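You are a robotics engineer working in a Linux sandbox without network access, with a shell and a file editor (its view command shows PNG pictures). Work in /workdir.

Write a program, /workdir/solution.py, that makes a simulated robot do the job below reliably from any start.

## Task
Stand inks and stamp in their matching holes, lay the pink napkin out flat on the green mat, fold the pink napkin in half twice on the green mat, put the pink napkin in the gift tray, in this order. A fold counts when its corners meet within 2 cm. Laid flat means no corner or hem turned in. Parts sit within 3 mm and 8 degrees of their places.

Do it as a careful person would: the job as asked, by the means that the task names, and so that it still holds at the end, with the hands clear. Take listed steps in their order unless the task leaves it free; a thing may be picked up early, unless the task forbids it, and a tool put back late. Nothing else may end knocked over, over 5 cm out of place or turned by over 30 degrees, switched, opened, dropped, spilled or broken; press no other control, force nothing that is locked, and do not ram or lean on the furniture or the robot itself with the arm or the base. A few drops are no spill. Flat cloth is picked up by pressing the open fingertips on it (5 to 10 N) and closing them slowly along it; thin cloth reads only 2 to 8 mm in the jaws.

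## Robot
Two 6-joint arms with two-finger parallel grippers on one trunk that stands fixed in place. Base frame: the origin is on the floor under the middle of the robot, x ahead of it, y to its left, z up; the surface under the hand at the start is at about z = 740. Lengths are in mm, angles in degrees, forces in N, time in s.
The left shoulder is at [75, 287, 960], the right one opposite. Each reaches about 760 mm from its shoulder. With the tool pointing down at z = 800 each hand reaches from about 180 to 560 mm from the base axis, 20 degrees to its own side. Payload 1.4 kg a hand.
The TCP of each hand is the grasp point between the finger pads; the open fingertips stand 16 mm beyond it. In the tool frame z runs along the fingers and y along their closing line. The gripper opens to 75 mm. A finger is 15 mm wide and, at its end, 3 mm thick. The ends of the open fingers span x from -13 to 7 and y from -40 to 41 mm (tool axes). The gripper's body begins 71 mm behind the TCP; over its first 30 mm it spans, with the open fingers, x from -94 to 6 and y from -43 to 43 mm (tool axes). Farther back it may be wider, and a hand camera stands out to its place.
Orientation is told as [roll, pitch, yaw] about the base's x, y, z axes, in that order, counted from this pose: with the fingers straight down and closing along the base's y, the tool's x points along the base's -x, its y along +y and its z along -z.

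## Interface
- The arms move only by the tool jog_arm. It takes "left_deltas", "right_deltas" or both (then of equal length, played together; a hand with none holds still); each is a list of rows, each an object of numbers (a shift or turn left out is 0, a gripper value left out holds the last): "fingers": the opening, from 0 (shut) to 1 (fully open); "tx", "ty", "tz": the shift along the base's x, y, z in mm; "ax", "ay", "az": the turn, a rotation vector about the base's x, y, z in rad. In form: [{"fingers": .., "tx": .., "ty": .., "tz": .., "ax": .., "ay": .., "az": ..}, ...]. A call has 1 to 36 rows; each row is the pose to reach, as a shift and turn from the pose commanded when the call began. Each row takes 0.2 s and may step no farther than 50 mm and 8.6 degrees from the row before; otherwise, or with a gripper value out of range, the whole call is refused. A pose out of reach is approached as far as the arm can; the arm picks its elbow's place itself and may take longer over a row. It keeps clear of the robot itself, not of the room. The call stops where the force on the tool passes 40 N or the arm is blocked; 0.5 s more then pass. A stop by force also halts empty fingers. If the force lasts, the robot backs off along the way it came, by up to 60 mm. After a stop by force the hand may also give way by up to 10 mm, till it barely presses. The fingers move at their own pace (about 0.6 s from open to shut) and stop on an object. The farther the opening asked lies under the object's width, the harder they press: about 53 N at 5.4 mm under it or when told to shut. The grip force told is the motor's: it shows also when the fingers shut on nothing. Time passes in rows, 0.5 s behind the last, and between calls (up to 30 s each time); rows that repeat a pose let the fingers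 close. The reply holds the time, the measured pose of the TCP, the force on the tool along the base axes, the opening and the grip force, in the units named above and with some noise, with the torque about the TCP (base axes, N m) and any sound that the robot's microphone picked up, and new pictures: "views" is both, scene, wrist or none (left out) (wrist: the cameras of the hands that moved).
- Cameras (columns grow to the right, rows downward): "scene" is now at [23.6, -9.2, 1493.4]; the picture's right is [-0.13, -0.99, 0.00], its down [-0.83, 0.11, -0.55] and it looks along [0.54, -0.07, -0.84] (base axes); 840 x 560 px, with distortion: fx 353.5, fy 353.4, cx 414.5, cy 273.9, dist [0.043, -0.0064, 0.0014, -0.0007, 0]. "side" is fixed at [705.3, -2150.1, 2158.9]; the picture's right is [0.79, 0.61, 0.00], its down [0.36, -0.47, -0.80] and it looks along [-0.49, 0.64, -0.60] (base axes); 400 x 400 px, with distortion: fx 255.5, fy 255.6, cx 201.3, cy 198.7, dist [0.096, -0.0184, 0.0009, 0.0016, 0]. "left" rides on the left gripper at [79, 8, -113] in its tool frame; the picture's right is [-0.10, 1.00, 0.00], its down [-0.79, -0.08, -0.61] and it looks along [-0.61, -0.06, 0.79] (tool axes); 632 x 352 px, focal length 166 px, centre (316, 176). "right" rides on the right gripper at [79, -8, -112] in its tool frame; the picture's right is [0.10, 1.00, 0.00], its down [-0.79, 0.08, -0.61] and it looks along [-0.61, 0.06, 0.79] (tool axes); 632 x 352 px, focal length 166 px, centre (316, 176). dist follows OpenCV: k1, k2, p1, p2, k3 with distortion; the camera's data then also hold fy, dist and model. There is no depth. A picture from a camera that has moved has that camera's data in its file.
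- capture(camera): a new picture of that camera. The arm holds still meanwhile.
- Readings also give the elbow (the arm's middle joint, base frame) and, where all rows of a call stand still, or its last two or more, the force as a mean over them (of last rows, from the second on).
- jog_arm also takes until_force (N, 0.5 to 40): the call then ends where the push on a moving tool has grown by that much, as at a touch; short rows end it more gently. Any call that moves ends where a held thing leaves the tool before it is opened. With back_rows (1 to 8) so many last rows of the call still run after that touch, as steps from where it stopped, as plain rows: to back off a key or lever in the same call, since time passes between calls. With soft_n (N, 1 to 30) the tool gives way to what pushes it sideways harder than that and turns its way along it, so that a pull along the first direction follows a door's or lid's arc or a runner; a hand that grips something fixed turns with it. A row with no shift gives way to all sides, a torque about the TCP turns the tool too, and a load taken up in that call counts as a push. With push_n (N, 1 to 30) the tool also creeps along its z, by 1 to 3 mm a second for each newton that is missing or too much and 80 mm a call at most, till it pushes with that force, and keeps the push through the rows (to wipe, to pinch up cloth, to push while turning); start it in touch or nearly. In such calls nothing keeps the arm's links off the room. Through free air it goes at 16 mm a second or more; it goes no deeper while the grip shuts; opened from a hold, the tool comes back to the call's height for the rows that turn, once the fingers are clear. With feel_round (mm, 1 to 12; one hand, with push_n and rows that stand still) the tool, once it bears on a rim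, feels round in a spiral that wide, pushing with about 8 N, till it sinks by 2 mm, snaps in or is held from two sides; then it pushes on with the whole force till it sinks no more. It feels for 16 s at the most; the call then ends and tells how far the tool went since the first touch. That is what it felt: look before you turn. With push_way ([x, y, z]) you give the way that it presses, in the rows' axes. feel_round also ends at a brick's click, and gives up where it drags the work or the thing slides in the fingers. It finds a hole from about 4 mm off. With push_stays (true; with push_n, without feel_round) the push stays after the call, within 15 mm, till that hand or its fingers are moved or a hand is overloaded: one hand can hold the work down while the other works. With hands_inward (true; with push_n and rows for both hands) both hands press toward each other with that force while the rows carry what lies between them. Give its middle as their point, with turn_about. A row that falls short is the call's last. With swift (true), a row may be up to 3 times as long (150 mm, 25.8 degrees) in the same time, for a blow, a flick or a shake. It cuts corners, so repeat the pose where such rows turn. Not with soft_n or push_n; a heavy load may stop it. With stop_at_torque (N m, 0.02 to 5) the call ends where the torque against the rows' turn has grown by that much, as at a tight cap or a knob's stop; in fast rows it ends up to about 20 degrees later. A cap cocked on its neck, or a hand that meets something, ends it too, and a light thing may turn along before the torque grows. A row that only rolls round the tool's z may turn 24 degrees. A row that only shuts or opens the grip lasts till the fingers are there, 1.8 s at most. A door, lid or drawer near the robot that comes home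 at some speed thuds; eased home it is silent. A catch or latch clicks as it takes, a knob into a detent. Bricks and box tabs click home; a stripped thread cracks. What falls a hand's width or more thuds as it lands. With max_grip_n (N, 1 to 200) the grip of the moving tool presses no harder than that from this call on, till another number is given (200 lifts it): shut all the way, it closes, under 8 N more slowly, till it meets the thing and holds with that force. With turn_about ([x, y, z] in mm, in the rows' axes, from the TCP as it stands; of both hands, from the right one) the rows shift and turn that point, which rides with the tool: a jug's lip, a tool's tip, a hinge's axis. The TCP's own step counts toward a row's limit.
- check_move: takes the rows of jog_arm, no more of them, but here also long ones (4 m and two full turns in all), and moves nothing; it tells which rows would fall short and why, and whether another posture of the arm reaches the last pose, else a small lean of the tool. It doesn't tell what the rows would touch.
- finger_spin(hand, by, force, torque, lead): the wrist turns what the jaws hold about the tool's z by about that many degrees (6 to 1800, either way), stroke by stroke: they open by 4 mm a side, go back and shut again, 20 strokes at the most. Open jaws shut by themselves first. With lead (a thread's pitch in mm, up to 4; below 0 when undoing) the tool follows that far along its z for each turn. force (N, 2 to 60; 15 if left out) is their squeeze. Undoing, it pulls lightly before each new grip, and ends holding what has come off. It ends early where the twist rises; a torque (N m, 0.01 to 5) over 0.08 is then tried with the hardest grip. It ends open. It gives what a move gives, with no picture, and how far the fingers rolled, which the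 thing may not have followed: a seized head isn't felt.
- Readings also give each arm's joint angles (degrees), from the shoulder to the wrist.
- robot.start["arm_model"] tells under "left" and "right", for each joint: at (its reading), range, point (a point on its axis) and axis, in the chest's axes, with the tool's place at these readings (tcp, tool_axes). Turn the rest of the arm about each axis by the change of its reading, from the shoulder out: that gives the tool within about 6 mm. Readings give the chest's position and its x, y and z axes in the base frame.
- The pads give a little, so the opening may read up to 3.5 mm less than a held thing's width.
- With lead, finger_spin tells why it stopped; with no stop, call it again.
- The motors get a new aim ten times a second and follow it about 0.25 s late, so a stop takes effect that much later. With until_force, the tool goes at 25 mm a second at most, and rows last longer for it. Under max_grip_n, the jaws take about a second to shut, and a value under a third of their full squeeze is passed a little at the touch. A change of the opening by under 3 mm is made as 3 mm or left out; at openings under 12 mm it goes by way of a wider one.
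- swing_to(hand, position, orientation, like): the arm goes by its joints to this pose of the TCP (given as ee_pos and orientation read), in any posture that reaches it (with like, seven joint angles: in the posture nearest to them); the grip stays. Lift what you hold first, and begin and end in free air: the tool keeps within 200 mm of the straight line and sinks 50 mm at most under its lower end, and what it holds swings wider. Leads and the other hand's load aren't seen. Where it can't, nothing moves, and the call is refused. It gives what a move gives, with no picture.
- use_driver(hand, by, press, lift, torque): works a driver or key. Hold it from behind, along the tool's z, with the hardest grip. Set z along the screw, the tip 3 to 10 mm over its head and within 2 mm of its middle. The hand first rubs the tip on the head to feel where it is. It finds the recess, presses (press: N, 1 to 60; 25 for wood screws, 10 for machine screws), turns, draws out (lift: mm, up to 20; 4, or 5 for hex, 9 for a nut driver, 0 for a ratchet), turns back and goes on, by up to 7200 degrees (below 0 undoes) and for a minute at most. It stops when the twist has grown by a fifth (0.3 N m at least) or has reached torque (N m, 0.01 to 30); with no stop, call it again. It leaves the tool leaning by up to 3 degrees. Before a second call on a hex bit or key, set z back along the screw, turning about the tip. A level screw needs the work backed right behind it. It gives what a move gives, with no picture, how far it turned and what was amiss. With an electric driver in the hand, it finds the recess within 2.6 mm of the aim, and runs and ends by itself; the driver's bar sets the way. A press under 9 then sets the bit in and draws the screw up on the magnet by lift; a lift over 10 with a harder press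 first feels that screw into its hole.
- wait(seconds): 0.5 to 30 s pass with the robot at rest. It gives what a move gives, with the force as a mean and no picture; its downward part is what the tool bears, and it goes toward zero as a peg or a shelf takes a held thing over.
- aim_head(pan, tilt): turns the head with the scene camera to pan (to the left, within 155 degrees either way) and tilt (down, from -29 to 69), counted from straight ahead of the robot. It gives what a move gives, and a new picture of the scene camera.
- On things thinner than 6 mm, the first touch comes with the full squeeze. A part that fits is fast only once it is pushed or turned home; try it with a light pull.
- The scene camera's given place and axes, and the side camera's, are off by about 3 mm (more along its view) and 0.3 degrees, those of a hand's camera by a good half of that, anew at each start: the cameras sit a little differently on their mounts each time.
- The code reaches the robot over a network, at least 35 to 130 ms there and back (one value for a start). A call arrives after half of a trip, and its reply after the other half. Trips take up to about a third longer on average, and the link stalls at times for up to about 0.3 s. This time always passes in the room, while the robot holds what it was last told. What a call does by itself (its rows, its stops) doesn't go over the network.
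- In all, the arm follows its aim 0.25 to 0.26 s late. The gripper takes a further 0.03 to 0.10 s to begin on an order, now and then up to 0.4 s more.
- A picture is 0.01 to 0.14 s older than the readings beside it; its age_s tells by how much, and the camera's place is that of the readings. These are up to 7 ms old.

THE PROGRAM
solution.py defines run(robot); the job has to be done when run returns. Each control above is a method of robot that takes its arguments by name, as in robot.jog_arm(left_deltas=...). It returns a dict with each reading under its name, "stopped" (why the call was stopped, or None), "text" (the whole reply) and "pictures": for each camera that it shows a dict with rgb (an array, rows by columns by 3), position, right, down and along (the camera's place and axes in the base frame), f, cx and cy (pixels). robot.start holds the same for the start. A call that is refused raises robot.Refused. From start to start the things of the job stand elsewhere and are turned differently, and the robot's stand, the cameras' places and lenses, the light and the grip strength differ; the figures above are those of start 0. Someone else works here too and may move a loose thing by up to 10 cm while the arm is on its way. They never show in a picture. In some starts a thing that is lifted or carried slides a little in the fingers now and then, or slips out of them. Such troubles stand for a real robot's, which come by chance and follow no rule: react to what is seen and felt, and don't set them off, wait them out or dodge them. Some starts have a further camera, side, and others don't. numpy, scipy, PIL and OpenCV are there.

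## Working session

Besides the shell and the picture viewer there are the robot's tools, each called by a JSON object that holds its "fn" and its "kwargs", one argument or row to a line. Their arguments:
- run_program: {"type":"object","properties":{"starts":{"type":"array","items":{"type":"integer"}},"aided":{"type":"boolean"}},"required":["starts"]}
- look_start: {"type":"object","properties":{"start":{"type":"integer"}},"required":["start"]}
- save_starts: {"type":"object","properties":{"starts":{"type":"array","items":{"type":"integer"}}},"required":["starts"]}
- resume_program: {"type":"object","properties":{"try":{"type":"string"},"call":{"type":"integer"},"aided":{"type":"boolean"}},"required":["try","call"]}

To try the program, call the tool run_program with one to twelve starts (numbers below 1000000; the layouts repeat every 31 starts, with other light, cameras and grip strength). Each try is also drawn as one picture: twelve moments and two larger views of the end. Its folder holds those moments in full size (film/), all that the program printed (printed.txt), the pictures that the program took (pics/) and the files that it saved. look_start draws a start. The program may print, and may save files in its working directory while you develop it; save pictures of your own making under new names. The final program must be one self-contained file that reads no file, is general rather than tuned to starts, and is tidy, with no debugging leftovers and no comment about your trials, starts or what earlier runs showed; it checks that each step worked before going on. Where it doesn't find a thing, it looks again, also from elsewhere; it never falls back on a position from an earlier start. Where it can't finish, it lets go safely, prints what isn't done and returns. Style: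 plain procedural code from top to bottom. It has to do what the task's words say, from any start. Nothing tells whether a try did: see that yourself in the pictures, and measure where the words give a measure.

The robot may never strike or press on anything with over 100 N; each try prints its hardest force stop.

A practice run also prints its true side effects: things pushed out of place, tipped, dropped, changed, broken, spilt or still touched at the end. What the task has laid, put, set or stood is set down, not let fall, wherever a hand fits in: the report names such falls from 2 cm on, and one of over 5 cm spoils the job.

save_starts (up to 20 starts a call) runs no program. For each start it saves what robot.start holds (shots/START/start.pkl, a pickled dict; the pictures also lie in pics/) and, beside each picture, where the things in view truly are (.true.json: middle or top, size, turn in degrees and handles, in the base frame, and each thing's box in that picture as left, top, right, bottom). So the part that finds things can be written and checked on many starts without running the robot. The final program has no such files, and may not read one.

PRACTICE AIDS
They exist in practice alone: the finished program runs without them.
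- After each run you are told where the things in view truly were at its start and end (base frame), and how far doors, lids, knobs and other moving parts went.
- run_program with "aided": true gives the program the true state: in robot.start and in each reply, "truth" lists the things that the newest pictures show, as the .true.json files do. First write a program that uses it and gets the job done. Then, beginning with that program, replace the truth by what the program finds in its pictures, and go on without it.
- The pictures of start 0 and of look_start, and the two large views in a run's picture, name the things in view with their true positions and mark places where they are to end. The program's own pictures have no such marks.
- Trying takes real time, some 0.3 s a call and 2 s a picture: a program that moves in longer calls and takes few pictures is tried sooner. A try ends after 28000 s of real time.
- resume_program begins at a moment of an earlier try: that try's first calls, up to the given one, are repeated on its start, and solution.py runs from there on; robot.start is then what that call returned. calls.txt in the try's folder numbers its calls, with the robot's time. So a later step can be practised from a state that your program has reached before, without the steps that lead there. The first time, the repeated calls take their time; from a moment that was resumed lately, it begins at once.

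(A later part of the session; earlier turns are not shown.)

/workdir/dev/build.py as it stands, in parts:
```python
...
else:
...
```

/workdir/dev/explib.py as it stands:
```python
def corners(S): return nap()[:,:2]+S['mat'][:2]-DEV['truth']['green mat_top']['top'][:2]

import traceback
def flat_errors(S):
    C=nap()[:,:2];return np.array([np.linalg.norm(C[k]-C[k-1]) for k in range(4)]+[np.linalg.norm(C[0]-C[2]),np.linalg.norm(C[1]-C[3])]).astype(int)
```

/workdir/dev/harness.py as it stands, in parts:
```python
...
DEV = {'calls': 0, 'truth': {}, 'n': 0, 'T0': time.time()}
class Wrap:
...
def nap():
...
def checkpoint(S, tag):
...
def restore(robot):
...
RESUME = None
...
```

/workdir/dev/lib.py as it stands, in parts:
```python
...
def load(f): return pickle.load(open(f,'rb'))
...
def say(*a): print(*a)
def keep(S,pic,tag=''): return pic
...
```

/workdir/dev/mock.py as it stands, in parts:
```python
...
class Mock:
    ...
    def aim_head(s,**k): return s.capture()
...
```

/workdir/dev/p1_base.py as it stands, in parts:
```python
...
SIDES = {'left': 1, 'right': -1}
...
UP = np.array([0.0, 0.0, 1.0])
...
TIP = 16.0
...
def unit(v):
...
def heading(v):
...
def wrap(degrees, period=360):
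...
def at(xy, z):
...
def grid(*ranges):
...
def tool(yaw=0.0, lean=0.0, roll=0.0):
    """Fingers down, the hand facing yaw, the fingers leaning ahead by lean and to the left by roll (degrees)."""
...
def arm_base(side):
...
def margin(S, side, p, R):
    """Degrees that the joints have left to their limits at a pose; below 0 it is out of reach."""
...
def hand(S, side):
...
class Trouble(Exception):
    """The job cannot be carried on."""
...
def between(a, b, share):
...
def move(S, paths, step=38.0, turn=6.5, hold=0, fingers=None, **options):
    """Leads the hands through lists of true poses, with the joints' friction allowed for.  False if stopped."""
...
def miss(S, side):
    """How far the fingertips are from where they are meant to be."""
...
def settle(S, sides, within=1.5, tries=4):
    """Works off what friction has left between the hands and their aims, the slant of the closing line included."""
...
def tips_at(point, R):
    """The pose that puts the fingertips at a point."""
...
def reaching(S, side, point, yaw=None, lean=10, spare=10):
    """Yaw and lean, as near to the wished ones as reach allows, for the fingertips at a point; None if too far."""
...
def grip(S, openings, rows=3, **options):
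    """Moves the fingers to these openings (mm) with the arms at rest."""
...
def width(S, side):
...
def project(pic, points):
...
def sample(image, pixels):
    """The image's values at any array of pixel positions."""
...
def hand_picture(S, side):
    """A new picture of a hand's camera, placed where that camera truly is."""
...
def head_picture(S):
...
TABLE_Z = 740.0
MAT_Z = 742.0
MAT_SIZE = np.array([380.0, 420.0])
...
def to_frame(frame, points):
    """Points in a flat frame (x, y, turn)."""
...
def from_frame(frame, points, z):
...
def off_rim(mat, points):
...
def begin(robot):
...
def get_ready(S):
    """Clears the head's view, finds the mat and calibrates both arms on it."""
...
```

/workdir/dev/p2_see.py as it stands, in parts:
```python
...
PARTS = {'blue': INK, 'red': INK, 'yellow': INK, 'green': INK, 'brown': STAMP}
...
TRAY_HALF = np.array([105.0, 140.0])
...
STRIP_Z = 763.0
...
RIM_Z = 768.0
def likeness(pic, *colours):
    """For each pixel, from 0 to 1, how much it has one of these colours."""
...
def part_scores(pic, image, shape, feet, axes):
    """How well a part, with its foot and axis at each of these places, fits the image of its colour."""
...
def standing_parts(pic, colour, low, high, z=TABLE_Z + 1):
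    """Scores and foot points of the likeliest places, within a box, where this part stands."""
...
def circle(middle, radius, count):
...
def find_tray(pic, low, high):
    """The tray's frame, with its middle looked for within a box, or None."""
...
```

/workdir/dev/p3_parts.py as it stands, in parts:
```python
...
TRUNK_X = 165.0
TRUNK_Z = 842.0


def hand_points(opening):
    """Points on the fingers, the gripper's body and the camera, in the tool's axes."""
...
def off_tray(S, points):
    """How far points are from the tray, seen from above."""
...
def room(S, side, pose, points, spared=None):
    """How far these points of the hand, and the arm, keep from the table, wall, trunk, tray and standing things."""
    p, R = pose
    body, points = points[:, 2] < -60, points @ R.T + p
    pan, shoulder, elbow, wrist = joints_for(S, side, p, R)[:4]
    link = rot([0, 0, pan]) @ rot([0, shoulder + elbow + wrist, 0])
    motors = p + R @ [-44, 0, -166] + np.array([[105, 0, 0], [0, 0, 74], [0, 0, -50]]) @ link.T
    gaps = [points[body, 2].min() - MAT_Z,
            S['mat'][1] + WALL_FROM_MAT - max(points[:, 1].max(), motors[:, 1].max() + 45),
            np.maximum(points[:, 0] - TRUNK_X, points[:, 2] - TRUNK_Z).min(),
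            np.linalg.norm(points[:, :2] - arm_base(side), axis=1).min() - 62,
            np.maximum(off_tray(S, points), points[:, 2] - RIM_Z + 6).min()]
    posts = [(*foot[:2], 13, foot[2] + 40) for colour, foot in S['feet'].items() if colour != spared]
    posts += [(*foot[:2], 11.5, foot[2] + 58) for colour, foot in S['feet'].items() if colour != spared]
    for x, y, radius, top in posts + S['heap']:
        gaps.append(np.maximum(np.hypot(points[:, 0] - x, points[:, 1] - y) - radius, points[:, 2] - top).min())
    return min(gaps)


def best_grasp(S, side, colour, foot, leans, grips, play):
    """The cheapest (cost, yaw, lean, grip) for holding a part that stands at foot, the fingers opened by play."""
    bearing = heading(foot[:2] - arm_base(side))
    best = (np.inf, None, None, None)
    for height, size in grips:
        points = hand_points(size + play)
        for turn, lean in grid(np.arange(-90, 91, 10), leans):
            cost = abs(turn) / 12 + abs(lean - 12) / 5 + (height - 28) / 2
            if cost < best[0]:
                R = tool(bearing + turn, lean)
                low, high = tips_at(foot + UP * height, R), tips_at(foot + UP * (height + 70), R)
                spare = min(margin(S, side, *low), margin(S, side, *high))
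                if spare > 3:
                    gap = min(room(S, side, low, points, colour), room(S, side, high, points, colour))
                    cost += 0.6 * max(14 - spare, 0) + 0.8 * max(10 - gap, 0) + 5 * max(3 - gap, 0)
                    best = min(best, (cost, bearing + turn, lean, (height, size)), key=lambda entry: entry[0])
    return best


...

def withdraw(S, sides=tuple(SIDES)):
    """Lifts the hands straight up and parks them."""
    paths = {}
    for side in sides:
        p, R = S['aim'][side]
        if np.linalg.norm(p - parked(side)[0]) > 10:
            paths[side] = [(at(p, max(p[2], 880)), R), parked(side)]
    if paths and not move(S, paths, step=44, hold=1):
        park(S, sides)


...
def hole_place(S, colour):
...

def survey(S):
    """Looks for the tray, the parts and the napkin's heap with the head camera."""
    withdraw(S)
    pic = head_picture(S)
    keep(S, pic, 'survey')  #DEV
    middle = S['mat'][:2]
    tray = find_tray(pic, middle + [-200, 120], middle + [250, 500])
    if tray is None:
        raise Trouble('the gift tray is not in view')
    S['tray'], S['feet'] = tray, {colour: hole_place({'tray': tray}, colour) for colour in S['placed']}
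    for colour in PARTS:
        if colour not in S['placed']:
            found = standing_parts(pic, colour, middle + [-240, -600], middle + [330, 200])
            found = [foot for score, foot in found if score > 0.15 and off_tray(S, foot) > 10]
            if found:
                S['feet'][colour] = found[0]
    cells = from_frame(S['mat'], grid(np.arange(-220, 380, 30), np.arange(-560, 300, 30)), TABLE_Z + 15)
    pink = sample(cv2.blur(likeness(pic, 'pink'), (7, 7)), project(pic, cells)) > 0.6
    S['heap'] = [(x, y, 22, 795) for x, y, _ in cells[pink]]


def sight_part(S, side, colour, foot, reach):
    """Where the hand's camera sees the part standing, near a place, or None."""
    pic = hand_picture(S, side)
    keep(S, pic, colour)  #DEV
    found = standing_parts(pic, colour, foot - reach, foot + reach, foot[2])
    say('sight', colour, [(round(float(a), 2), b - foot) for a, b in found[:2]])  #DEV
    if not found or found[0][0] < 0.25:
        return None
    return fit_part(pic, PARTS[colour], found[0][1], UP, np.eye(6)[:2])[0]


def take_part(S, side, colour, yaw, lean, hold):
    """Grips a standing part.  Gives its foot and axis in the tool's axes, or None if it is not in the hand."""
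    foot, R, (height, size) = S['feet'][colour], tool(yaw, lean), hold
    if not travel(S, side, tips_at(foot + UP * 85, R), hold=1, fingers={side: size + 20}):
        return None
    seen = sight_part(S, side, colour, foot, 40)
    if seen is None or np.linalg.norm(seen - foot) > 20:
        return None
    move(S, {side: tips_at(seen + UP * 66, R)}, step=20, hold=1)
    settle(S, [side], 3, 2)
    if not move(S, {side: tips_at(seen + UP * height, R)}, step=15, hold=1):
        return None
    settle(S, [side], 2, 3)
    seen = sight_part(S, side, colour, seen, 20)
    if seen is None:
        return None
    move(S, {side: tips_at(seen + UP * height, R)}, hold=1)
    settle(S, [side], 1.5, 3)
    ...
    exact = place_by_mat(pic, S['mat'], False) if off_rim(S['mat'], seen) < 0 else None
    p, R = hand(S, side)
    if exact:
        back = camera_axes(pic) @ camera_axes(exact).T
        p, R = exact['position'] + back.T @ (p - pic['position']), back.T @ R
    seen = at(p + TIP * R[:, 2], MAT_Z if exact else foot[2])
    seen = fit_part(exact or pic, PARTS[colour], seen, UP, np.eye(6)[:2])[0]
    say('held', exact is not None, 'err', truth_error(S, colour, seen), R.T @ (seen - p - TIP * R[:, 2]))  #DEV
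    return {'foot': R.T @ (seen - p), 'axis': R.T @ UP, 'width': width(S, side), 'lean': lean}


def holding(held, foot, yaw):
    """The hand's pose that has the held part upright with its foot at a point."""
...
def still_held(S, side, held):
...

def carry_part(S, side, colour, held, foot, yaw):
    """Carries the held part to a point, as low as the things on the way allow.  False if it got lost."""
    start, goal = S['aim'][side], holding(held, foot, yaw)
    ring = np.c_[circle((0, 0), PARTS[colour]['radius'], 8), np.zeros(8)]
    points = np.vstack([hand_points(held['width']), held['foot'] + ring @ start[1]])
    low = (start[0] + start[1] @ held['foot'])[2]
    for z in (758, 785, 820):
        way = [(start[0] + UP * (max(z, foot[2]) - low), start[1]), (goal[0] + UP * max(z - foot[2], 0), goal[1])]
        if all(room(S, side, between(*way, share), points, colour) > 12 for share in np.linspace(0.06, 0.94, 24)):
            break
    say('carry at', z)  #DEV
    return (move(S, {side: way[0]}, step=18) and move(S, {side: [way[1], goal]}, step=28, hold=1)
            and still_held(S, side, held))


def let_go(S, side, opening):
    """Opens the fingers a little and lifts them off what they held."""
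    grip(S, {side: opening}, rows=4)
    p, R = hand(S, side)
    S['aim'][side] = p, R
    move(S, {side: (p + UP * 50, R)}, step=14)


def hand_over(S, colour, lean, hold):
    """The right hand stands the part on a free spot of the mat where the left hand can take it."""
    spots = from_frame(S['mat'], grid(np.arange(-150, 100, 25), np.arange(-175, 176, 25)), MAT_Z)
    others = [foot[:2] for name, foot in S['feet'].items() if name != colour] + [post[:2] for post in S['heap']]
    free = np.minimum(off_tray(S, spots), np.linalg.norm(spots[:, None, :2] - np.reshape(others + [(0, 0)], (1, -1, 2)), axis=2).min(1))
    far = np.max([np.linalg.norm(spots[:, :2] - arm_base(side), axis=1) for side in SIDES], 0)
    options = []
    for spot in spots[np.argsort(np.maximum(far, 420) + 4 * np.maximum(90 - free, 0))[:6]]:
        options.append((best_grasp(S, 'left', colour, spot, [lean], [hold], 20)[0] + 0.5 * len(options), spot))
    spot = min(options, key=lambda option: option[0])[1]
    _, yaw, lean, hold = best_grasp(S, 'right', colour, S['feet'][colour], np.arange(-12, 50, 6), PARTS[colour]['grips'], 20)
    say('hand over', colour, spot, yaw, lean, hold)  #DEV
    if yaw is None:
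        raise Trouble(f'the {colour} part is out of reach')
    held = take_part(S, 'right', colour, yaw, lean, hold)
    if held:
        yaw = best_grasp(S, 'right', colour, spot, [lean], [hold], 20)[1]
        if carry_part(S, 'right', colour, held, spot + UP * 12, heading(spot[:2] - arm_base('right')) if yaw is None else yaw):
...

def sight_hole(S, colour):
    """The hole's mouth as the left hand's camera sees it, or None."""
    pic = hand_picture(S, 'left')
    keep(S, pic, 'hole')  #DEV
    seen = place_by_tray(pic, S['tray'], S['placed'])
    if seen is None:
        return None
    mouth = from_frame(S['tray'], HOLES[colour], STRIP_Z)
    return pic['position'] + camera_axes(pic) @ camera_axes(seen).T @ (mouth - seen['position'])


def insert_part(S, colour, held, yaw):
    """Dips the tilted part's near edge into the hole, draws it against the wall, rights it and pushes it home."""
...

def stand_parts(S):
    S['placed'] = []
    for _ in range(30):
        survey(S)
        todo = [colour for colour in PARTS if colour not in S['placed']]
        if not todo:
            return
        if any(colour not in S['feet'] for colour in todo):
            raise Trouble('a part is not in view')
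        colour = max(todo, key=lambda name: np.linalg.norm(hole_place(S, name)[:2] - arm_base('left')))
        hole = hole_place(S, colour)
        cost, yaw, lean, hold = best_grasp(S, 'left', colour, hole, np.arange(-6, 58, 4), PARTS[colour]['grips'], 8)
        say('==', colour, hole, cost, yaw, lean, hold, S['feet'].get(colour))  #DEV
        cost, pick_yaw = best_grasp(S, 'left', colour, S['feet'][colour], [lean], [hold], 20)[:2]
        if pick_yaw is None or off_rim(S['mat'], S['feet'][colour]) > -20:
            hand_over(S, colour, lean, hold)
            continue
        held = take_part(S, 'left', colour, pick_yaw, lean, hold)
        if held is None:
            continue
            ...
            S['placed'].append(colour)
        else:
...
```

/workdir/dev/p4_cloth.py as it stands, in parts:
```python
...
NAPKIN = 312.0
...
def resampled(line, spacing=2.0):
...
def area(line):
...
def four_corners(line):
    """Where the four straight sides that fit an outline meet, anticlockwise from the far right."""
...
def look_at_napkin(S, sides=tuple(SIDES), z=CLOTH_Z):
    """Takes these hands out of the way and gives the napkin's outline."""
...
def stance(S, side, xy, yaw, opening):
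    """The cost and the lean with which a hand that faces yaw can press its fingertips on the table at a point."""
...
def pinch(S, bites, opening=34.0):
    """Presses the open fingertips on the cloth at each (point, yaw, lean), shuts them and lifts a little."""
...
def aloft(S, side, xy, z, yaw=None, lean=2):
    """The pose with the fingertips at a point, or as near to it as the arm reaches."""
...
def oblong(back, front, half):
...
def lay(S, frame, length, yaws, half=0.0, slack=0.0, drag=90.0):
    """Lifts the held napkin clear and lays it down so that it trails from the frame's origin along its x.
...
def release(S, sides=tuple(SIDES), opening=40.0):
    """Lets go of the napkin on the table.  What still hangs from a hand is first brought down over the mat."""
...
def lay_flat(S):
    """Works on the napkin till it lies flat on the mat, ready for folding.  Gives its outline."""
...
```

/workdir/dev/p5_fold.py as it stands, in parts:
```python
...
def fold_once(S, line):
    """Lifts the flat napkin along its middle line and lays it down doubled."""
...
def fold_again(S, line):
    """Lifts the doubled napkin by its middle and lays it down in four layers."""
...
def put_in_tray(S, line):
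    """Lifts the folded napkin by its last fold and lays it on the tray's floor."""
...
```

```bash
cd /workdir && python3 - <<'E'
s=open('dev/p3_parts.py').read()
s=s.replace('''TRUNK_Z = 842.0
''','''TRUNK_Z = 842.0
CAMERA = np.array([79.0, 0.0, -112.0])
''')
s=s.replace('''            np.linalg.norm(points[:, :2] - arm_base(side), axis=1).min() - 62,
''','''            (np.linalg.norm(points[:, :2] - arm_base(side), axis=1) - np.interp(points[:, 2], (920, 960), (62, 90))).min(),
''')
i,j=s.index('def best_grasp'),s.index('def withdraw')
s=s[:i]+'''def best_grasp(S, side, colour, foot, leans, grips, picking):
    """The cheapest (cost, yaw, lean, grip) for holding a part that stands at foot.  For picking it has to be in sight."""
    bearing = heading(foot[:2] - arm_base(side))
    best = (np.inf, None, None, None)
    for height, size in grips:
        points = hand_points(size + (20 if picking else 8))
        for turn, lean in grid(np.arange(-90, 91, 10), leans):
            cost = abs(turn) / 12 + abs(lean - 12) / 5 + (height - 28) / 2 + 4 * S['setbacks'][colour] * S['dice'].random()
            if cost < best[0]:
                R = tool(bearing + turn, lean)
                low, high = tips_at(foot + UP * height, R), tips_at(foot + UP * (height + 70), R)
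                spare = min(margin(S, side, *low), margin(S, side, *high))
                if spare > 3:
                    gap = min(room(S, side, low, points, colour), room(S, side, high, points, colour))
                    cost += 0.6 * max(14 - spare, 0) + 0.8 * max(10 - gap, 0) + 5 * max(3 - gap, 0)
                    for p in (low[0], high[0])[:2 * picking]:
                        sight = np.linspace(CAMERA, R.T @ (foot - p), 20)[:-2]
                        cost += 1.5 * np.clip(8 - room(S, side, (p, R), sight, colour), 0, 12)
                    best = min(best, (cost, bearing + turn, lean, (height, size)), key=lambda entry: entry[0])
    return best


def round_the_base(side, start, goal):
    """Poses from start to goal on a way that keeps off the arm's own base."""
    way = []
    for share in np.linspace(0, 1, 2 + int(np.linalg.norm(goal[0] - start[0]) / 80))[1:]:
        p, R = between(start, goal, share)
        outward = p[:2] - arm_base(side)
        least = min(300, max(np.linalg.norm(end[0][:2] - arm_base(side)) + 500 * part
                             for end, part in [min(((start, share), (goal, 1 - share)), key=lambda entry: entry[1])]))
        way.append((at(arm_base(side) + unit(outward) * max(np.linalg.norm(outward), least), p[2]), R))
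    return way


def travel(S, side, goal, clear=870.0, **options):
    """Takes an empty hand up, across and down to a pose, its fingertips at least this high on the way."""
    start = S['aim'][side]
    first, last = [(at(p, max(p[2], clear - TIP * R[2, 2])), R) for p, R in (start, goal)]
    way = [first] if start[0][2] < first[0][2] - 5 else []
    if first[0][2] > last[0][2] + 120:
        first = at(0.3 * start[0] + 0.7 * goal[0], last[0][2] + 70), between(start, goal, 0.7)[1]
        way.append(first)
    return move(S, {side: way + round_the_base(side, first, last) + [goal]}, step=42, **options)


'''+s[j:]
s=s.replace('''        least = min(300, max(np.linalg.norm(end[0][:2] - arm_base(side)) + 500 * part
                             for end, part in [min(((start, share), (goal, 1 - share)), key=lambda entry: entry[1])]))
''','''        least = min(300, np.linalg.norm(start[0][:2] - arm_base(side)) + 500 * share,
                    np.linalg.norm(goal[0][:2] - arm_base(side)) + 500 * (1 - share))
''')
i,j=s.index('def survey'),s.index('def sight_part')
s=s[:i]+'''def look_for_tray(S):
    """Finds the tray, turning the head if need be, and gives the picture."""
    withdraw(S)
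    for pan in (None, 20, -20, 0):
        if pan is not None:
            S['robot'].aim_head(pan=pan, tilt=56)
        pic = head_picture(S)
        tray = find_tray(pic, S['mat'][:2] + [-200, 40], S['mat'][:2] + [250, 500])
        if tray is not None:
            S['tray'] = tray
            S['feet'] = {colour: hole_place(S, colour) for colour in S['placed']}
            return pic
    raise Trouble('the gift tray is not in view')


def note_parts(S, pic):
    """Notes where the picture shows those parts standing whose places are not known."""
    middle = S['mat'][:2]
    for colour in PARTS:
        if colour not in S['feet']:
            found = [foot for score, foot in standing_parts(pic, colour, middle + [-240, -620], middle + [330, 300])
                     if score > 0.15 and off_tray(S, foot) > 10
                     and sum(np.linalg.norm(foot - wrong) < 15 for wrong in S['not found at'][colour]) < 3]
            if found:
                S['feet'][colour] = found[0]


def survey(S):
    """Looks for the tray, the parts and the napkin's heap with the head camera."""
    before = S.get('tray')
    pic = look_for_tray(S)
    keep(S, pic, 'survey')  #DEV
    if before is None or np.linalg.norm(S['tray'][:2] - before[:2]) > 35:
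        S['tray home'] = S['tray']
    near, believed = grid(np.arange(-3, 4), np.arange(-3, 4), [0]), S['placed']
    S['placed'] = [colour for colour, shape in PARTS.items()
                   if part_scores(pic, likeness(pic, colour), shape, hole_place(S, colour) + near, np.tile(UP, (len(near), 1))).max()
                   > (0.22 if colour in believed else 0.36)]
    S['feet'] = {colour: hole_place(S, colour) for colour in S['placed']}
    note_parts(S, pic)
    cells = from_frame(S['mat'], grid(np.arange(-220, 380, 30), np.arange(-560, 300, 30)), TABLE_Z + 15)
    pink = sample(cv2.blur(likeness(pic, 'pink'), (7, 7)), project(pic, cells)) > 0.6
    S['heap'] = [(x, y, 22, 795) for x, y, _ in cells[pink]]


def search(S):
    """Looks over the table with the hands' cameras till a part that is not in its hole shows."""
    for side, ahead, aside in (('right', -60, -330), ('right', 60, -300), ('right', 0, -80), ('left', 0, 120), ('left', 0, 330)):
        spot = at(np.maximum(S['mat'][:2] + [ahead, aside], [350, -520]), 900)
        found = reaching(S, side, spot, None, 0)
        if found and travel(S, side, tips_at(spot, tool(*found)), hold=2):
            note_parts(S, hand_picture(S, side))
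        withdraw(S)
        if len(S['feet']) > len(S['placed']):
            return


'''+s[j:]
s=s.replace('''    seen = sight_part(S, side, colour, foot, 40)
    if seen is None or np.linalg.norm(seen - foot) > 20:
        return None
''','''    seen = sight_part(S, side, colour, foot, 40)
    if seen is None or np.linalg.norm(seen - foot) > 20:
        S['not found at'][colour].append(foot)
        return None
''')
s=s.replace("'width': width(S, side), 'lean': lean}","'width': width(S, side), 'lean': lean, 'from': (seen, yaw)}")
i,j=s.index('def carry_part'),s.index('def sight_hole')
s=s[:i]+'''def carry_part(S, side, colour, held, foot, yaw):
    """Carries the held part to a point, as low as the things on the way allow.  False if it did not get there."""
    start, goal = S['aim'][side], holding(held, foot, yaw)
    ring = np.c_[circle((0, 0), PARTS[colour]['radius'], 8), np.zeros(8)]
    points = np.vstack([hand_points(held['width']), held['foot'] + ring @ start[1]])
    low = (start[0] + start[1] @ held['foot'])[2]
    for z in (758, 785, 820):
        way = [(start[0] + UP * (max(z, foot[2], low) - low), start[1])]
        way += round_the_base(side, way[0], (goal[0] + UP * max(z - foot[2], 0), goal[1]))
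        poses = [between(a, b, share) for a, b in zip(way, way[1:]) for share in np.linspace(0.1, 1, 10)]
        if all(room(S, side, pose, points, colour) > 12 for pose in poses[:-1]):
            break
    say('carry at', z)  #DEV
    return (move(S, {side: way[0]}, step=18) and move(S, {side: way[1:] + [goal]}, step=28, hold=1)
            and still_held(S, side, held))


def let_go(S, side, opening):
    """Opens the fingers a little and lifts them off what they held."""
    grip(S, {side: opening}, rows=4)
    p, R = hand(S, side)
    S['aim'][side] = p, R
    move(S, {side: (p + UP * 50, R)}, step=14)


def set_down(S, side, colour, held, foot, yaw):
    """Stands the held part at a point or, if the way there is barred, where it was taken from."""
    for foot, yaw in ((foot, yaw), held['from'], held['from']):
        if not still_held(S, side, held) or carry_part(S, side, colour, held, foot + UP * 12, yaw):
            break
    if still_held(S, side, held):
        p, R = S['aim'][side]
        move(S, {side: (p - UP * ((p + R @ held['foot'] - foot)[2] + 5), R)}, step=6, hold=2)
        say('set down', miss(S, side))  #DEV
    let_go(S, side, held['width'] + 22)


def hand_over(S, colour, lean, hold):
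    """Stands the part on a free spot of the mat where the left hand can take it with this lean."""
    spots = from_frame(S['mat'], grid(np.arange(-150, 100, 25), np.arange(-175, 176, 25)), MAT_Z)
    others = [foot[:2] for foot in S['feet'].values()] + [post[:2] for post in S['heap']]
    free = np.minimum(off_tray(S, spots), np.linalg.norm(spots[:, None, :2] - others, axis=2).min(1))
    far = np.max([np.linalg.norm(spots[:, :2] - arm_base(side), axis=1) for side in SIDES], 0)
    options = []
    for spot in spots[np.argsort(np.maximum(far, 420) + 4 * np.maximum(90 - free, 0) + np.maximum(310 - spots[:, 0], 0))[:6]]:
        options.append((best_grasp(S, 'left', colour, spot, [lean], [hold], True)[0] + 0.5 * len(options), spot))
    spot = min(options, key=lambda option: option[0])[1]
    options = [(*best_grasp(S, side, colour, S['feet'][colour], np.arange(-18, 62, 6), PARTS[colour]['grips'], True), side)
               for side in SIDES]
    cost, yaw, lean, hold, side = min(options, key=lambda option: option[0])
    say('hand over', side, colour, spot, cost, yaw, lean, hold)  #DEV
    held = cost < np.inf and take_part(S, side, colour, yaw, lean, hold)
    if held:
        yaw = best_grasp(S, side, colour, spot, [lean], [hold], False)[1]
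        set_down(S, side, colour, held, spot, heading(spot[:2] - arm_base(side)) if yaw is None else yaw)
    return bool(held)


'''+s[j:]
i=s.index('def stand_parts')
s=s[:i]+'''def stand_part(S, colour):
    """Takes a part one step on: over to the left hand, or into its hole.  False after a setback."""
    hole, foot = hole_place(S, colour), S['feet'][colour]
    cost, yaw, lean, hold = best_grasp(S, 'left', colour, hole, np.arange(-6, 58, 4), PARTS[colour]['grips'], False)
    say('==', colour, hole, cost, yaw, lean, hold, foot)  #DEV
    if cost == np.inf:
        return False
    cost, pick_yaw = best_grasp(S, 'left', colour, foot, [lean], [hold], True)[:2]
    if cost > 30 + 4 * S['setbacks'][colour] or off_rim(S['mat'], foot) > -20:
        return hand_over(S, colour, lean, hold)
    held = take_part(S, 'left', colour, pick_yaw, lean, hold)
    if held is None:
        return False
    if carry_part(S, 'left', colour, held, at(hole, STRIP_Z + 20), yaw) and insert_part(S, colour, held, yaw):
        S['placed'].append(colour)
        return True
    set_down(S, 'left', colour, held, *held['from'])
    return False


def stand_parts(S):
    """Stands each part in its hole, the hole farthest from the left arm first."""
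    S.update({'placed': [], 'setbacks': dict.fromkeys(PARTS, 0), 'not found at': {colour: [] for colour in PARTS}})
    for _ in range(45):
        survey(S)
        if len(S['placed']) == len(PARTS):
            S['heap'] = []
            return
        if len(S['feet']) == len(S['placed']):
            search(S)
        todo = [colour for colour in S['feet'] if colour not in S['placed'] and S['setbacks'][colour] < 8]
        if not todo:
            break
        colour = max(todo, key=lambda name: np.linalg.norm(hole_place(S, name)[:2] - arm_base('left')) - 200 * (S['setbacks'][name] // 3))
        if not stand_part(S, colour):
            S['setbacks'][colour] += 1
            say('SETBACK', colour)  #DEV
    raise Trouble('not in their holes: ' + ', '.join(colour for colour in PARTS if colour not in S['placed']))


def slide_tray(S, goal):
    """Takes the tray by its wall and slides it to a place."""
    for _ in range(3):
        shift = goal - S['tray'][:2]
        if np.linalg.norm(shift) < 14:
            return
        options, moved = [], dict(S, tray=S['tray'] + [2000, 0, 0])
        for u, v, turn in [(u, v, 90) for u in (-103, 103) for v in (-10, 40, 90)] + [(u, 138, 0) for u in (-50, 0, 50)]:
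            spot = from_frame(S['tray'], [u, v], 0)[:2]
            bearing = heading(spot - arm_base('left'))
            yaw = bearing + wrap(np.degrees(S['tray'][2]) + turn - bearing, 180)
            (cost, lean), (later, leaned) = (stance(moved, 'left', xy, yaw, 30) for xy in (spot, spot + shift))
            options.append((cost + later + abs(yaw - bearing) / 10 + np.hypot(u, v - 30) / 30, spot, yaw, max(lean or 0, leaned or 0)))
        cost, spot, yaw, lean = min(options, key=lambda option: option[0])
        say('slide tray', shift, cost, spot, yaw, lean)  #DEV
        R = tool(yaw, lean)
        if cost == np.inf or not travel(S, 'left', tips_at(at(spot, RIM_Z + 15), R), hold=1, fingers={'left': 30}):
            return
        settle(S, ['left'], 2.5, 3)
        move(S, {'left': tips_at(at(spot, RIM_Z - 14), R)}, step=10, hold=1)
        settle(S, ['left'], 2.5, 2)
        grip(S, {'left': [20, 10, 0, 0]}, rows=4)
        say('wall', width(S, 'left'), miss(S, 'left'))  #DEV
        if width(S, 'left') > 0.5:
            move(S, {'left': tips_at(at(spot + shift, RIM_Z - 13), R)}, step=8, hold=2)
            settle(S, ['left'], 4, 2)
        let_go(S, 'left', 24)
        look_for_tray(S)
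        say('tray now', S['tray'])  #DEV


def make_room(S):
    """Slides the tray to the left where it covers so much of the mat that the napkin does not fit beside it."""
    rim = from_frame(S['tray'], resampled(oblong(-TRAY_HALF[0], *TRAY_HALF), 5), 0)[:, :2] - S['mat'][:2]
    lack = NAPKIN + 34 - MAT_SIZE[1] / 2 - rim[np.abs(rim[:, 0]) < 190, 1].min(initial=np.inf)
    if lack > 8:
        slide_tray(S, S['tray'][:2] + [0, lack + 8])
'''
open('dev/p3_parts.py','w').write(s)
s=open('dev/p4_cloth.py').read()
open('dev/exp15.py','w').write('''
def gaps():
    C=nap();return np.array([np.linalg.norm(C[a]-C[b]) for a,b in ((0,1),(2,3),(1,2),(3,0),(0,2),(1,3))]).astype(int)
def shown(S,tag):
    S['tag']=tag;line=look_at_napkin(S);C=four_corners(line)
    say('RESULT',tag,gaps(),np.linalg.norm(C-np.roll(C,1,0),axis=1).astype(int),np.array(cv2.minAreaRect(np.float32(line))[1]).astype(int),int(area(line)**.5),S['F']);return line
def run(robot):
    if RESUME: S=restore(robot)
    else:
        S=begin(Wrap(robot));get_ready(S);checkpoint(S,'ready')
        try: stand_parts(S);checkpoint(S,'parts');make_room(S)
        except Exception: print(traceback.format_exc());grip(S,dict.fromkeys(SIDES,50));withdraw(S)
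        S['heap']=[]
    rng=np.random.default_rng(int(S['tray'][0]*100))
    try:
        S['tag']='heap'
        for k in range(3):
            if DEV.get('t',0)>1500: break
            S['F']=dict(taut=rng.choice([4,9]).item(),opening=rng.choice([26,36]).item(),drag=rng.choice([35,55]).item())
            S['F']['inset'],S['F']['turn']=[(4,0),(18,90),(30,0)][rng.integers(3)]
            line=lay_flat(S);checkpoint(S,'flat%d'%k)
            ok=fold_once(S,line);release(S,opening=30);line=shown(S,'fold1')
            if not ok: continue
            checkpoint(S,'once%d'%k)
            ok=fold_again(S,line);release(S,opening=30);line=shown(S,'fold2')
            if not ok: continue
            checkpoint(S,'twice%d'%k)
            ok=put_in_tray(S,line);release(S,opening=24);line=shown(S,'tray')
            say('IN',to_frame(np.r_[DEV['truth']['gift tray']['centre'][:2],np.radians(DEV['truth']['gift tray']['yaw'])],nap()).astype(int).tolist(),nap()[:,2])
            if not ok or k==2 or DEV.get('t',0)>1500: break
            spot=line.mean(0)+55*unit(corners(S).mean(0)-line.mean(0))*-1;yaw=heading(spot-arm_base('left'))
            if pinch(S,{'left':(spot,yaw,stance(dict(S,tray=S['tray']+[0,2000,0]),'left',spot,yaw,34)[1])}):
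                move(S,{'left':aloft(S,'left',spot,1050)});lay(S,np.r_[S['mat'][0]-40,S['mat'][1]-100,np.pi/2],260,{'left':None},drag=20)
            release(S);S['tag']='out'
    except Exception: print(traceback.format_exc())
    print(' \\n'*1100)
''')
E
python3 dev/build.py exp15.py && cat > /tmp/x/m1.py <<'E'
exec(open('/workdir/dev/lib.py').read())
exec(open('/workdir/dev/harness.py').read())
for name,src in (('a','runs/023_start7/ck_ready.pkl'),('b','runs/023_start14/ck_k3.pkl')):
    d,c,t=load(src);d['dice']=np.random.default_rng(0);pickle.dump((d,c,t),open('/tmp/x/ck_%s.pkl'%name,'wb'))
E
python3 /tmp/x/m1.py; timeout 300 python3 dev/mock.py /tmp/x/ck_b.pkl runs/023_start14/p302_head_heap.pkl runs/023_start14/p358_head_kite.pkl runs/023_start14/p358_head_kite.pkl runs/023_start14/p385_head_open.pkl runs/023_start14/p385_head_open.pkl runs/023_start14/p408_head_spread.pkl runs/023_start14/p426_head_spread.pkl 2>&1 | grep -v '^ *$' | grep -v " open 0" | head -50 | cut -c1-220
```

```text
[409 0s r0] RESULT heap [298 307 313 281 432 415] edge 210 area 0.238 rough inf
[418 15s r1] pinch [('right', array([ 570.5, -174.4,   16.4,   15. ]))] [array([-33.7,  -7.1,   0. ])] [array([-33.7,  -7.1])] [1.5]
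[422 27s r1] kite [ 370.  -303.4    1.6] 341.78490535508917
[422 27s r1] shoulder [385.3 -70.4] 226 -74 112 17 31
[422 27s r1] shoulder [217.2 -48.9] 282 85 133 16 14
[431 41s r1] pinch [('left', array([249.2, -48.9, -65.8,   3. ]))] [array([-11.6,  15.1,   0. ])] [array([-11.6,  15.1])] [1.5]
[431 41s r1] lay [635.  -33.4   3.1] 136.23331959774262
[459 78s r1] shoulder [ 276.2 -318.6] 286 224 142 33 65
[459 78s r1] shoulder [ 304.7 -354.2] 245 244 124 441 460
[459 78s r1] shoulder [ 343.3 -343.9] 214 218 85 46 39
[459 78s r1] shoulder [385.3 -70.4] 291 -47 112 17 19
[459 78s r1] shoulder [290.2  27.4] 419 -96 94 17 69
[468 93s r1] pinch [('left', array([356.5, -82.3, -48.4,   3. ]))] [array([-12.8,  15.4,   0. ])] [array([-12.8,  15.4])] [1.5]
[468 93s r1] lay [635.  -33.4   3.1] 153.1832794486595
[501 139s r2] RESULT open [298 307 313 281 432 415] edge 27 area 0.712 rough inf
[501 139s r2] spread 1.0 [270.  -29.4   0. ] 119.39100481516432
[511 157s r2] pinch [('left', array([519.8, 195.2, -26.9,   3. ])), ('right', array([411.7, -17.7, -26.9,   3. ]))] [array([-20.5,   0.5,   0. ]), array([-13.5, -15. ,   0. ])] [array([-20.5,   0.5]), array([-13.5, -15. 
[519 175s r2] RESULT spread [298 307 313 281 432 415] edge 14 area 0.971 rough 19.9
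[519 175s r2] pull 1 [394.9 -17.7  -0. ] [450.9   2.6   0. ] {'left': (array([519.4, 100.2]), np.int64(0), 6), 'right': (array([ 520. , -140.9]), np.int64(0), 6)} {'part': 12, 'force': 5.0}
[528 192s r2] pulled [array([-13.5,  10.2,   0. ]), array([-12. ,  -4.5,   0. ])]
[531 197s r2] RESULT pull [298 307 313 281 432 415] edge 15 area 0.982 rough 5.7
[531 197s r2] checkpoint flat0
[531 197s r2] fold once [495.  -23.4   3.1] 136.6123238005658
[541 217s r2] pinch [('left', array([452.4, 145.2, -89.6,   3. ])), ('right', array([ 454.1, -128.1,   90.4,    3. ]))] [array([-22.6,   4. ,   0. ]), array([-20.5,  -2.9,   0. ])] [array([-22.6,   4. ]), array([-20.5,  
[549 233s r2] RESULT fold1 [307 281 313 298 432 415] [303 315 308 310] [316 311] 309 {'taut': 4, 'opening': 36, 'drag': 35, 'inset': 4, 'turn': 0}
[549 233s r2] checkpoint once0
[549 233s r2] fold again left [365.  101.6  -1.6]
[558 247s r2] pinch [('left', array([453.3,   8.5,  -0.1,   3. ]))] [array([-15.4,  14.5,   0. ])] [array([-15.4,  14.5])] [1.5]
[566 261s r2] RESULT fold2 [307 281 313 298 432 415] [303 315 308 310] [316 311] 309 {'taut': 4, 'opening': 36, 'drag': 35, 'inset': 4, 'turn': 0}
[566 261s r2] checkpoint twice0
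[566 261s r3] into tray 1.9551949675127465 [391.3 223.1   7.8] -4.949577375593435 270.0
[575 275s r3] pinch [('left', array([452.3, 161.2,  -0.1,   3. ], dtype=float32))] [array([-18. ,   7.6,   0. ])] [array([-18. ,   7.6])] [1.5]
[585 291s r3] RESULT tray [307 281 313 298 432 415] [303 315 308 310] [316 311] 309 {'taut': 4, 'opening': 36, 'drag': 35, 'inset': 4, 'turn': 0}
[585 291s r3] IN [[-190, 492], [-164, 186], [146, 221], [107, 500]] [743. 743. 742. 744.]
[594 306s r3] pinch [('left', array([505.2,  31.3, -31.1,  12. ]))] [array([-30.8,  16.1,   0. ])] [array([-30.8,  16.1])] [1.5]
[603 323s r3] RESULT out [298 307 313 281 432 415] edge 15 area 0.982 rough 5.7
[603 323s r3] checkpoint flat1
[603 323s r3] fold once [495.  -23.4   3.1] 136.6123238005658
[613 343s r3] pinch [('left', array([452.4, 145.2, -89.6,   3. ])), ('right', array([ 454.1, -128.1,   90.4,    3. ]))] [array([-22.6,   4. ,   0. ]), array([-20.5,  -2.9,   0. ])] [array([-22.6,   4. ]), array([-20.5,  
[621 359s r3] RESULT fold1 [307 281 313 298 432 415] [303 315 308 310] [316 311] 309 {'taut': 4, 'opening': 26, 'drag': 55, 'inset': 4, 'turn': 0}
[621 359s r3] checkpoint once1
[621 359s r3] fold again left [365.  101.6  -1.6]
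[630 373s r3] pinch [('left', array([453.3,   8.5,  -0.1,   3. ]))] [array([-15.4,  14.5,   0. ])] [array([-15.4,  14.5])] [1.5]
[638 388s r3] RESULT fold2 [307 281 313 298 432 415] [303 315 308 310] [316 311] 309 {'taut': 4, 'opening': 26, 'drag': 55, 'inset': 4, 'turn': 0}
[638 388s r3] checkpoint twice1
[638 388s r3] into tray 1.9551949675127465 [391.3 223.1   7.8] -4.949577375593435 270.0
[647 401s r3] pinch [('left', array([452.3, 161.2,  -0.1,   3. ], dtype=float32))] [array([-18. ,   7.6,   0. ])] [array([-18. ,   7.6])] [1.5]
[657 418s r3] RESULT tray [307 281 313 298 432 415] [303 315 308 310] [316 311] 309 {'taut': 4, 'opening': 26, 'drag': 55, 'inset': 4, 'turn': 0}
[657 418s r3] IN [[-190, 492], [-164, 186], [146, 221], [107, 500]] [743. 743. 742. 744.]
[666 433s r3] pinch [('left', array([505.2,  31.3, -31.1,  12. ]))] [array([-30.8,  16.1,   0. ])] [array([-30.8,  16.1])] [1.5]
```

```bash
cd /workdir && cat > dev/exp16.py <<'E'
def run(robot):
    S=restore(robot)
    try: stand_parts(S)
    except Trouble as e: print(e)
    S['heap']=[];make_room(S);search(S)
    held={'foot':np.array([5.,0,44]),'axis':tool(0,12).T@UP,'width':1.5,'lean':12,'from':(np.array([247,-490,741.]),-45)}
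    move(S,{'right':holding(held,*held['from'])});set_down(S,'right','blue',held,np.array([310,-53,742.]),40)
E
python3 dev/build.py exp16.py; time timeout 500 python3 dev/mock.py /tmp/x/ck_a.pkl runs/023_start7/p029_head_survey.pkl 2>&1 | grep -v '^ *$' | grep -v " open 0" | grep -v -E "sight|SETBACK|==" | awk 'NR<9 || NR>34' | cut -c1-200 | head -40; python3 dev/build.py exp15.py
```

```text
[29 0s r1] hand over right blue [300.5 -53.5 742. ] 0.0 -45.35541254327836 12.0 (28, 26)
[33 6s r2] hand over right blue [300.5 -53.5 742. ] 1.3349048905698226 -45.35541254327836 12.0 (28, 26)
[37 12s r4] hand over right blue [300.5 -28.5 742. ] 1.6479583609130986 -45.35541254327836 12.0 (28, 26)
[41 18s r5] hand over right red [300.5 -53.5 742. ] 0.0 -4.35854945709148 12.0 (28, 26)
[45 25s r6] hand over right red [275.5 -53.5 742. ] 2.2147013406497873 -14.358549457091481 6.0 (28, 26)
[49 31s r7] hand over right red [275.5 -28.5 742. ] 2.6261278337231877 -4.35854945709148 6.0 (28, 26)
[53 38s r8] hand over right yellow [300.5 -53.5 742. ] 4.8 -17.812450100067373 -12.0 (28, 26)
[57 44s r10] hand over right yellow [300.5 -28.5 742. ] 5.73777059179487 -67.81245010006737 12.0 (28, 26)
[165 233s r42] hand over right yellow [300.5 -53.5 742. ] 4.798016824262436 -60.77196882119068 6.0 (28, 26)
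[169 240s r43] hand over right yellow [275.5  -3.5 742. ] 5.461791630749072 -20.77196882119068 -6.0 (28, 26)
[173 246s r44] hand over right green [300.5 -53.5 742. ] 2.5693245179276913 -39.02221166204922 24.0 (28, 26)
[177 252s r45] hand over right green [300.5 -53.5 742. ] 0.9071703164543149 -29.022211662049223 12.0 (28, 26)
not in their holes: blue, red, yellow, green, brown
[181 258s r46] slide tray [ 0.  94.4] 6.043071650995678 [334.9  81.7] -57.71619724391349 3
[189 270s r46] wall 1.5 [-6.3  2.  -8.3]
[195 280s r47] tray now [400.6 170.6   3.7]
[195 280s r47] slide tray [ 0.  94.4] 6.043071650995678 [334.9  81.7] -57.71619724391349 3
[203 292s r47] wall 1.5 [-6.3  2.  -8.3]
[209 302s r47] tray now [400.6 170.6   3.7]
[209 302s r47] slide tray [ 0.  94.4] 6.043071650995678 [334.9  81.7] -57.71619724391349 3
[217 314s r47] wall 1.5 [-6.3  2.  -8.3]
[223 325s r47] tray now [400.6 170.6   3.7]
[239 360s r48] carry at 758
[242 367s r48] set down [-3.7 -7.3 -9.2]
real	0m49.177s
user	1m2.143s
sys	0m2.751s
```

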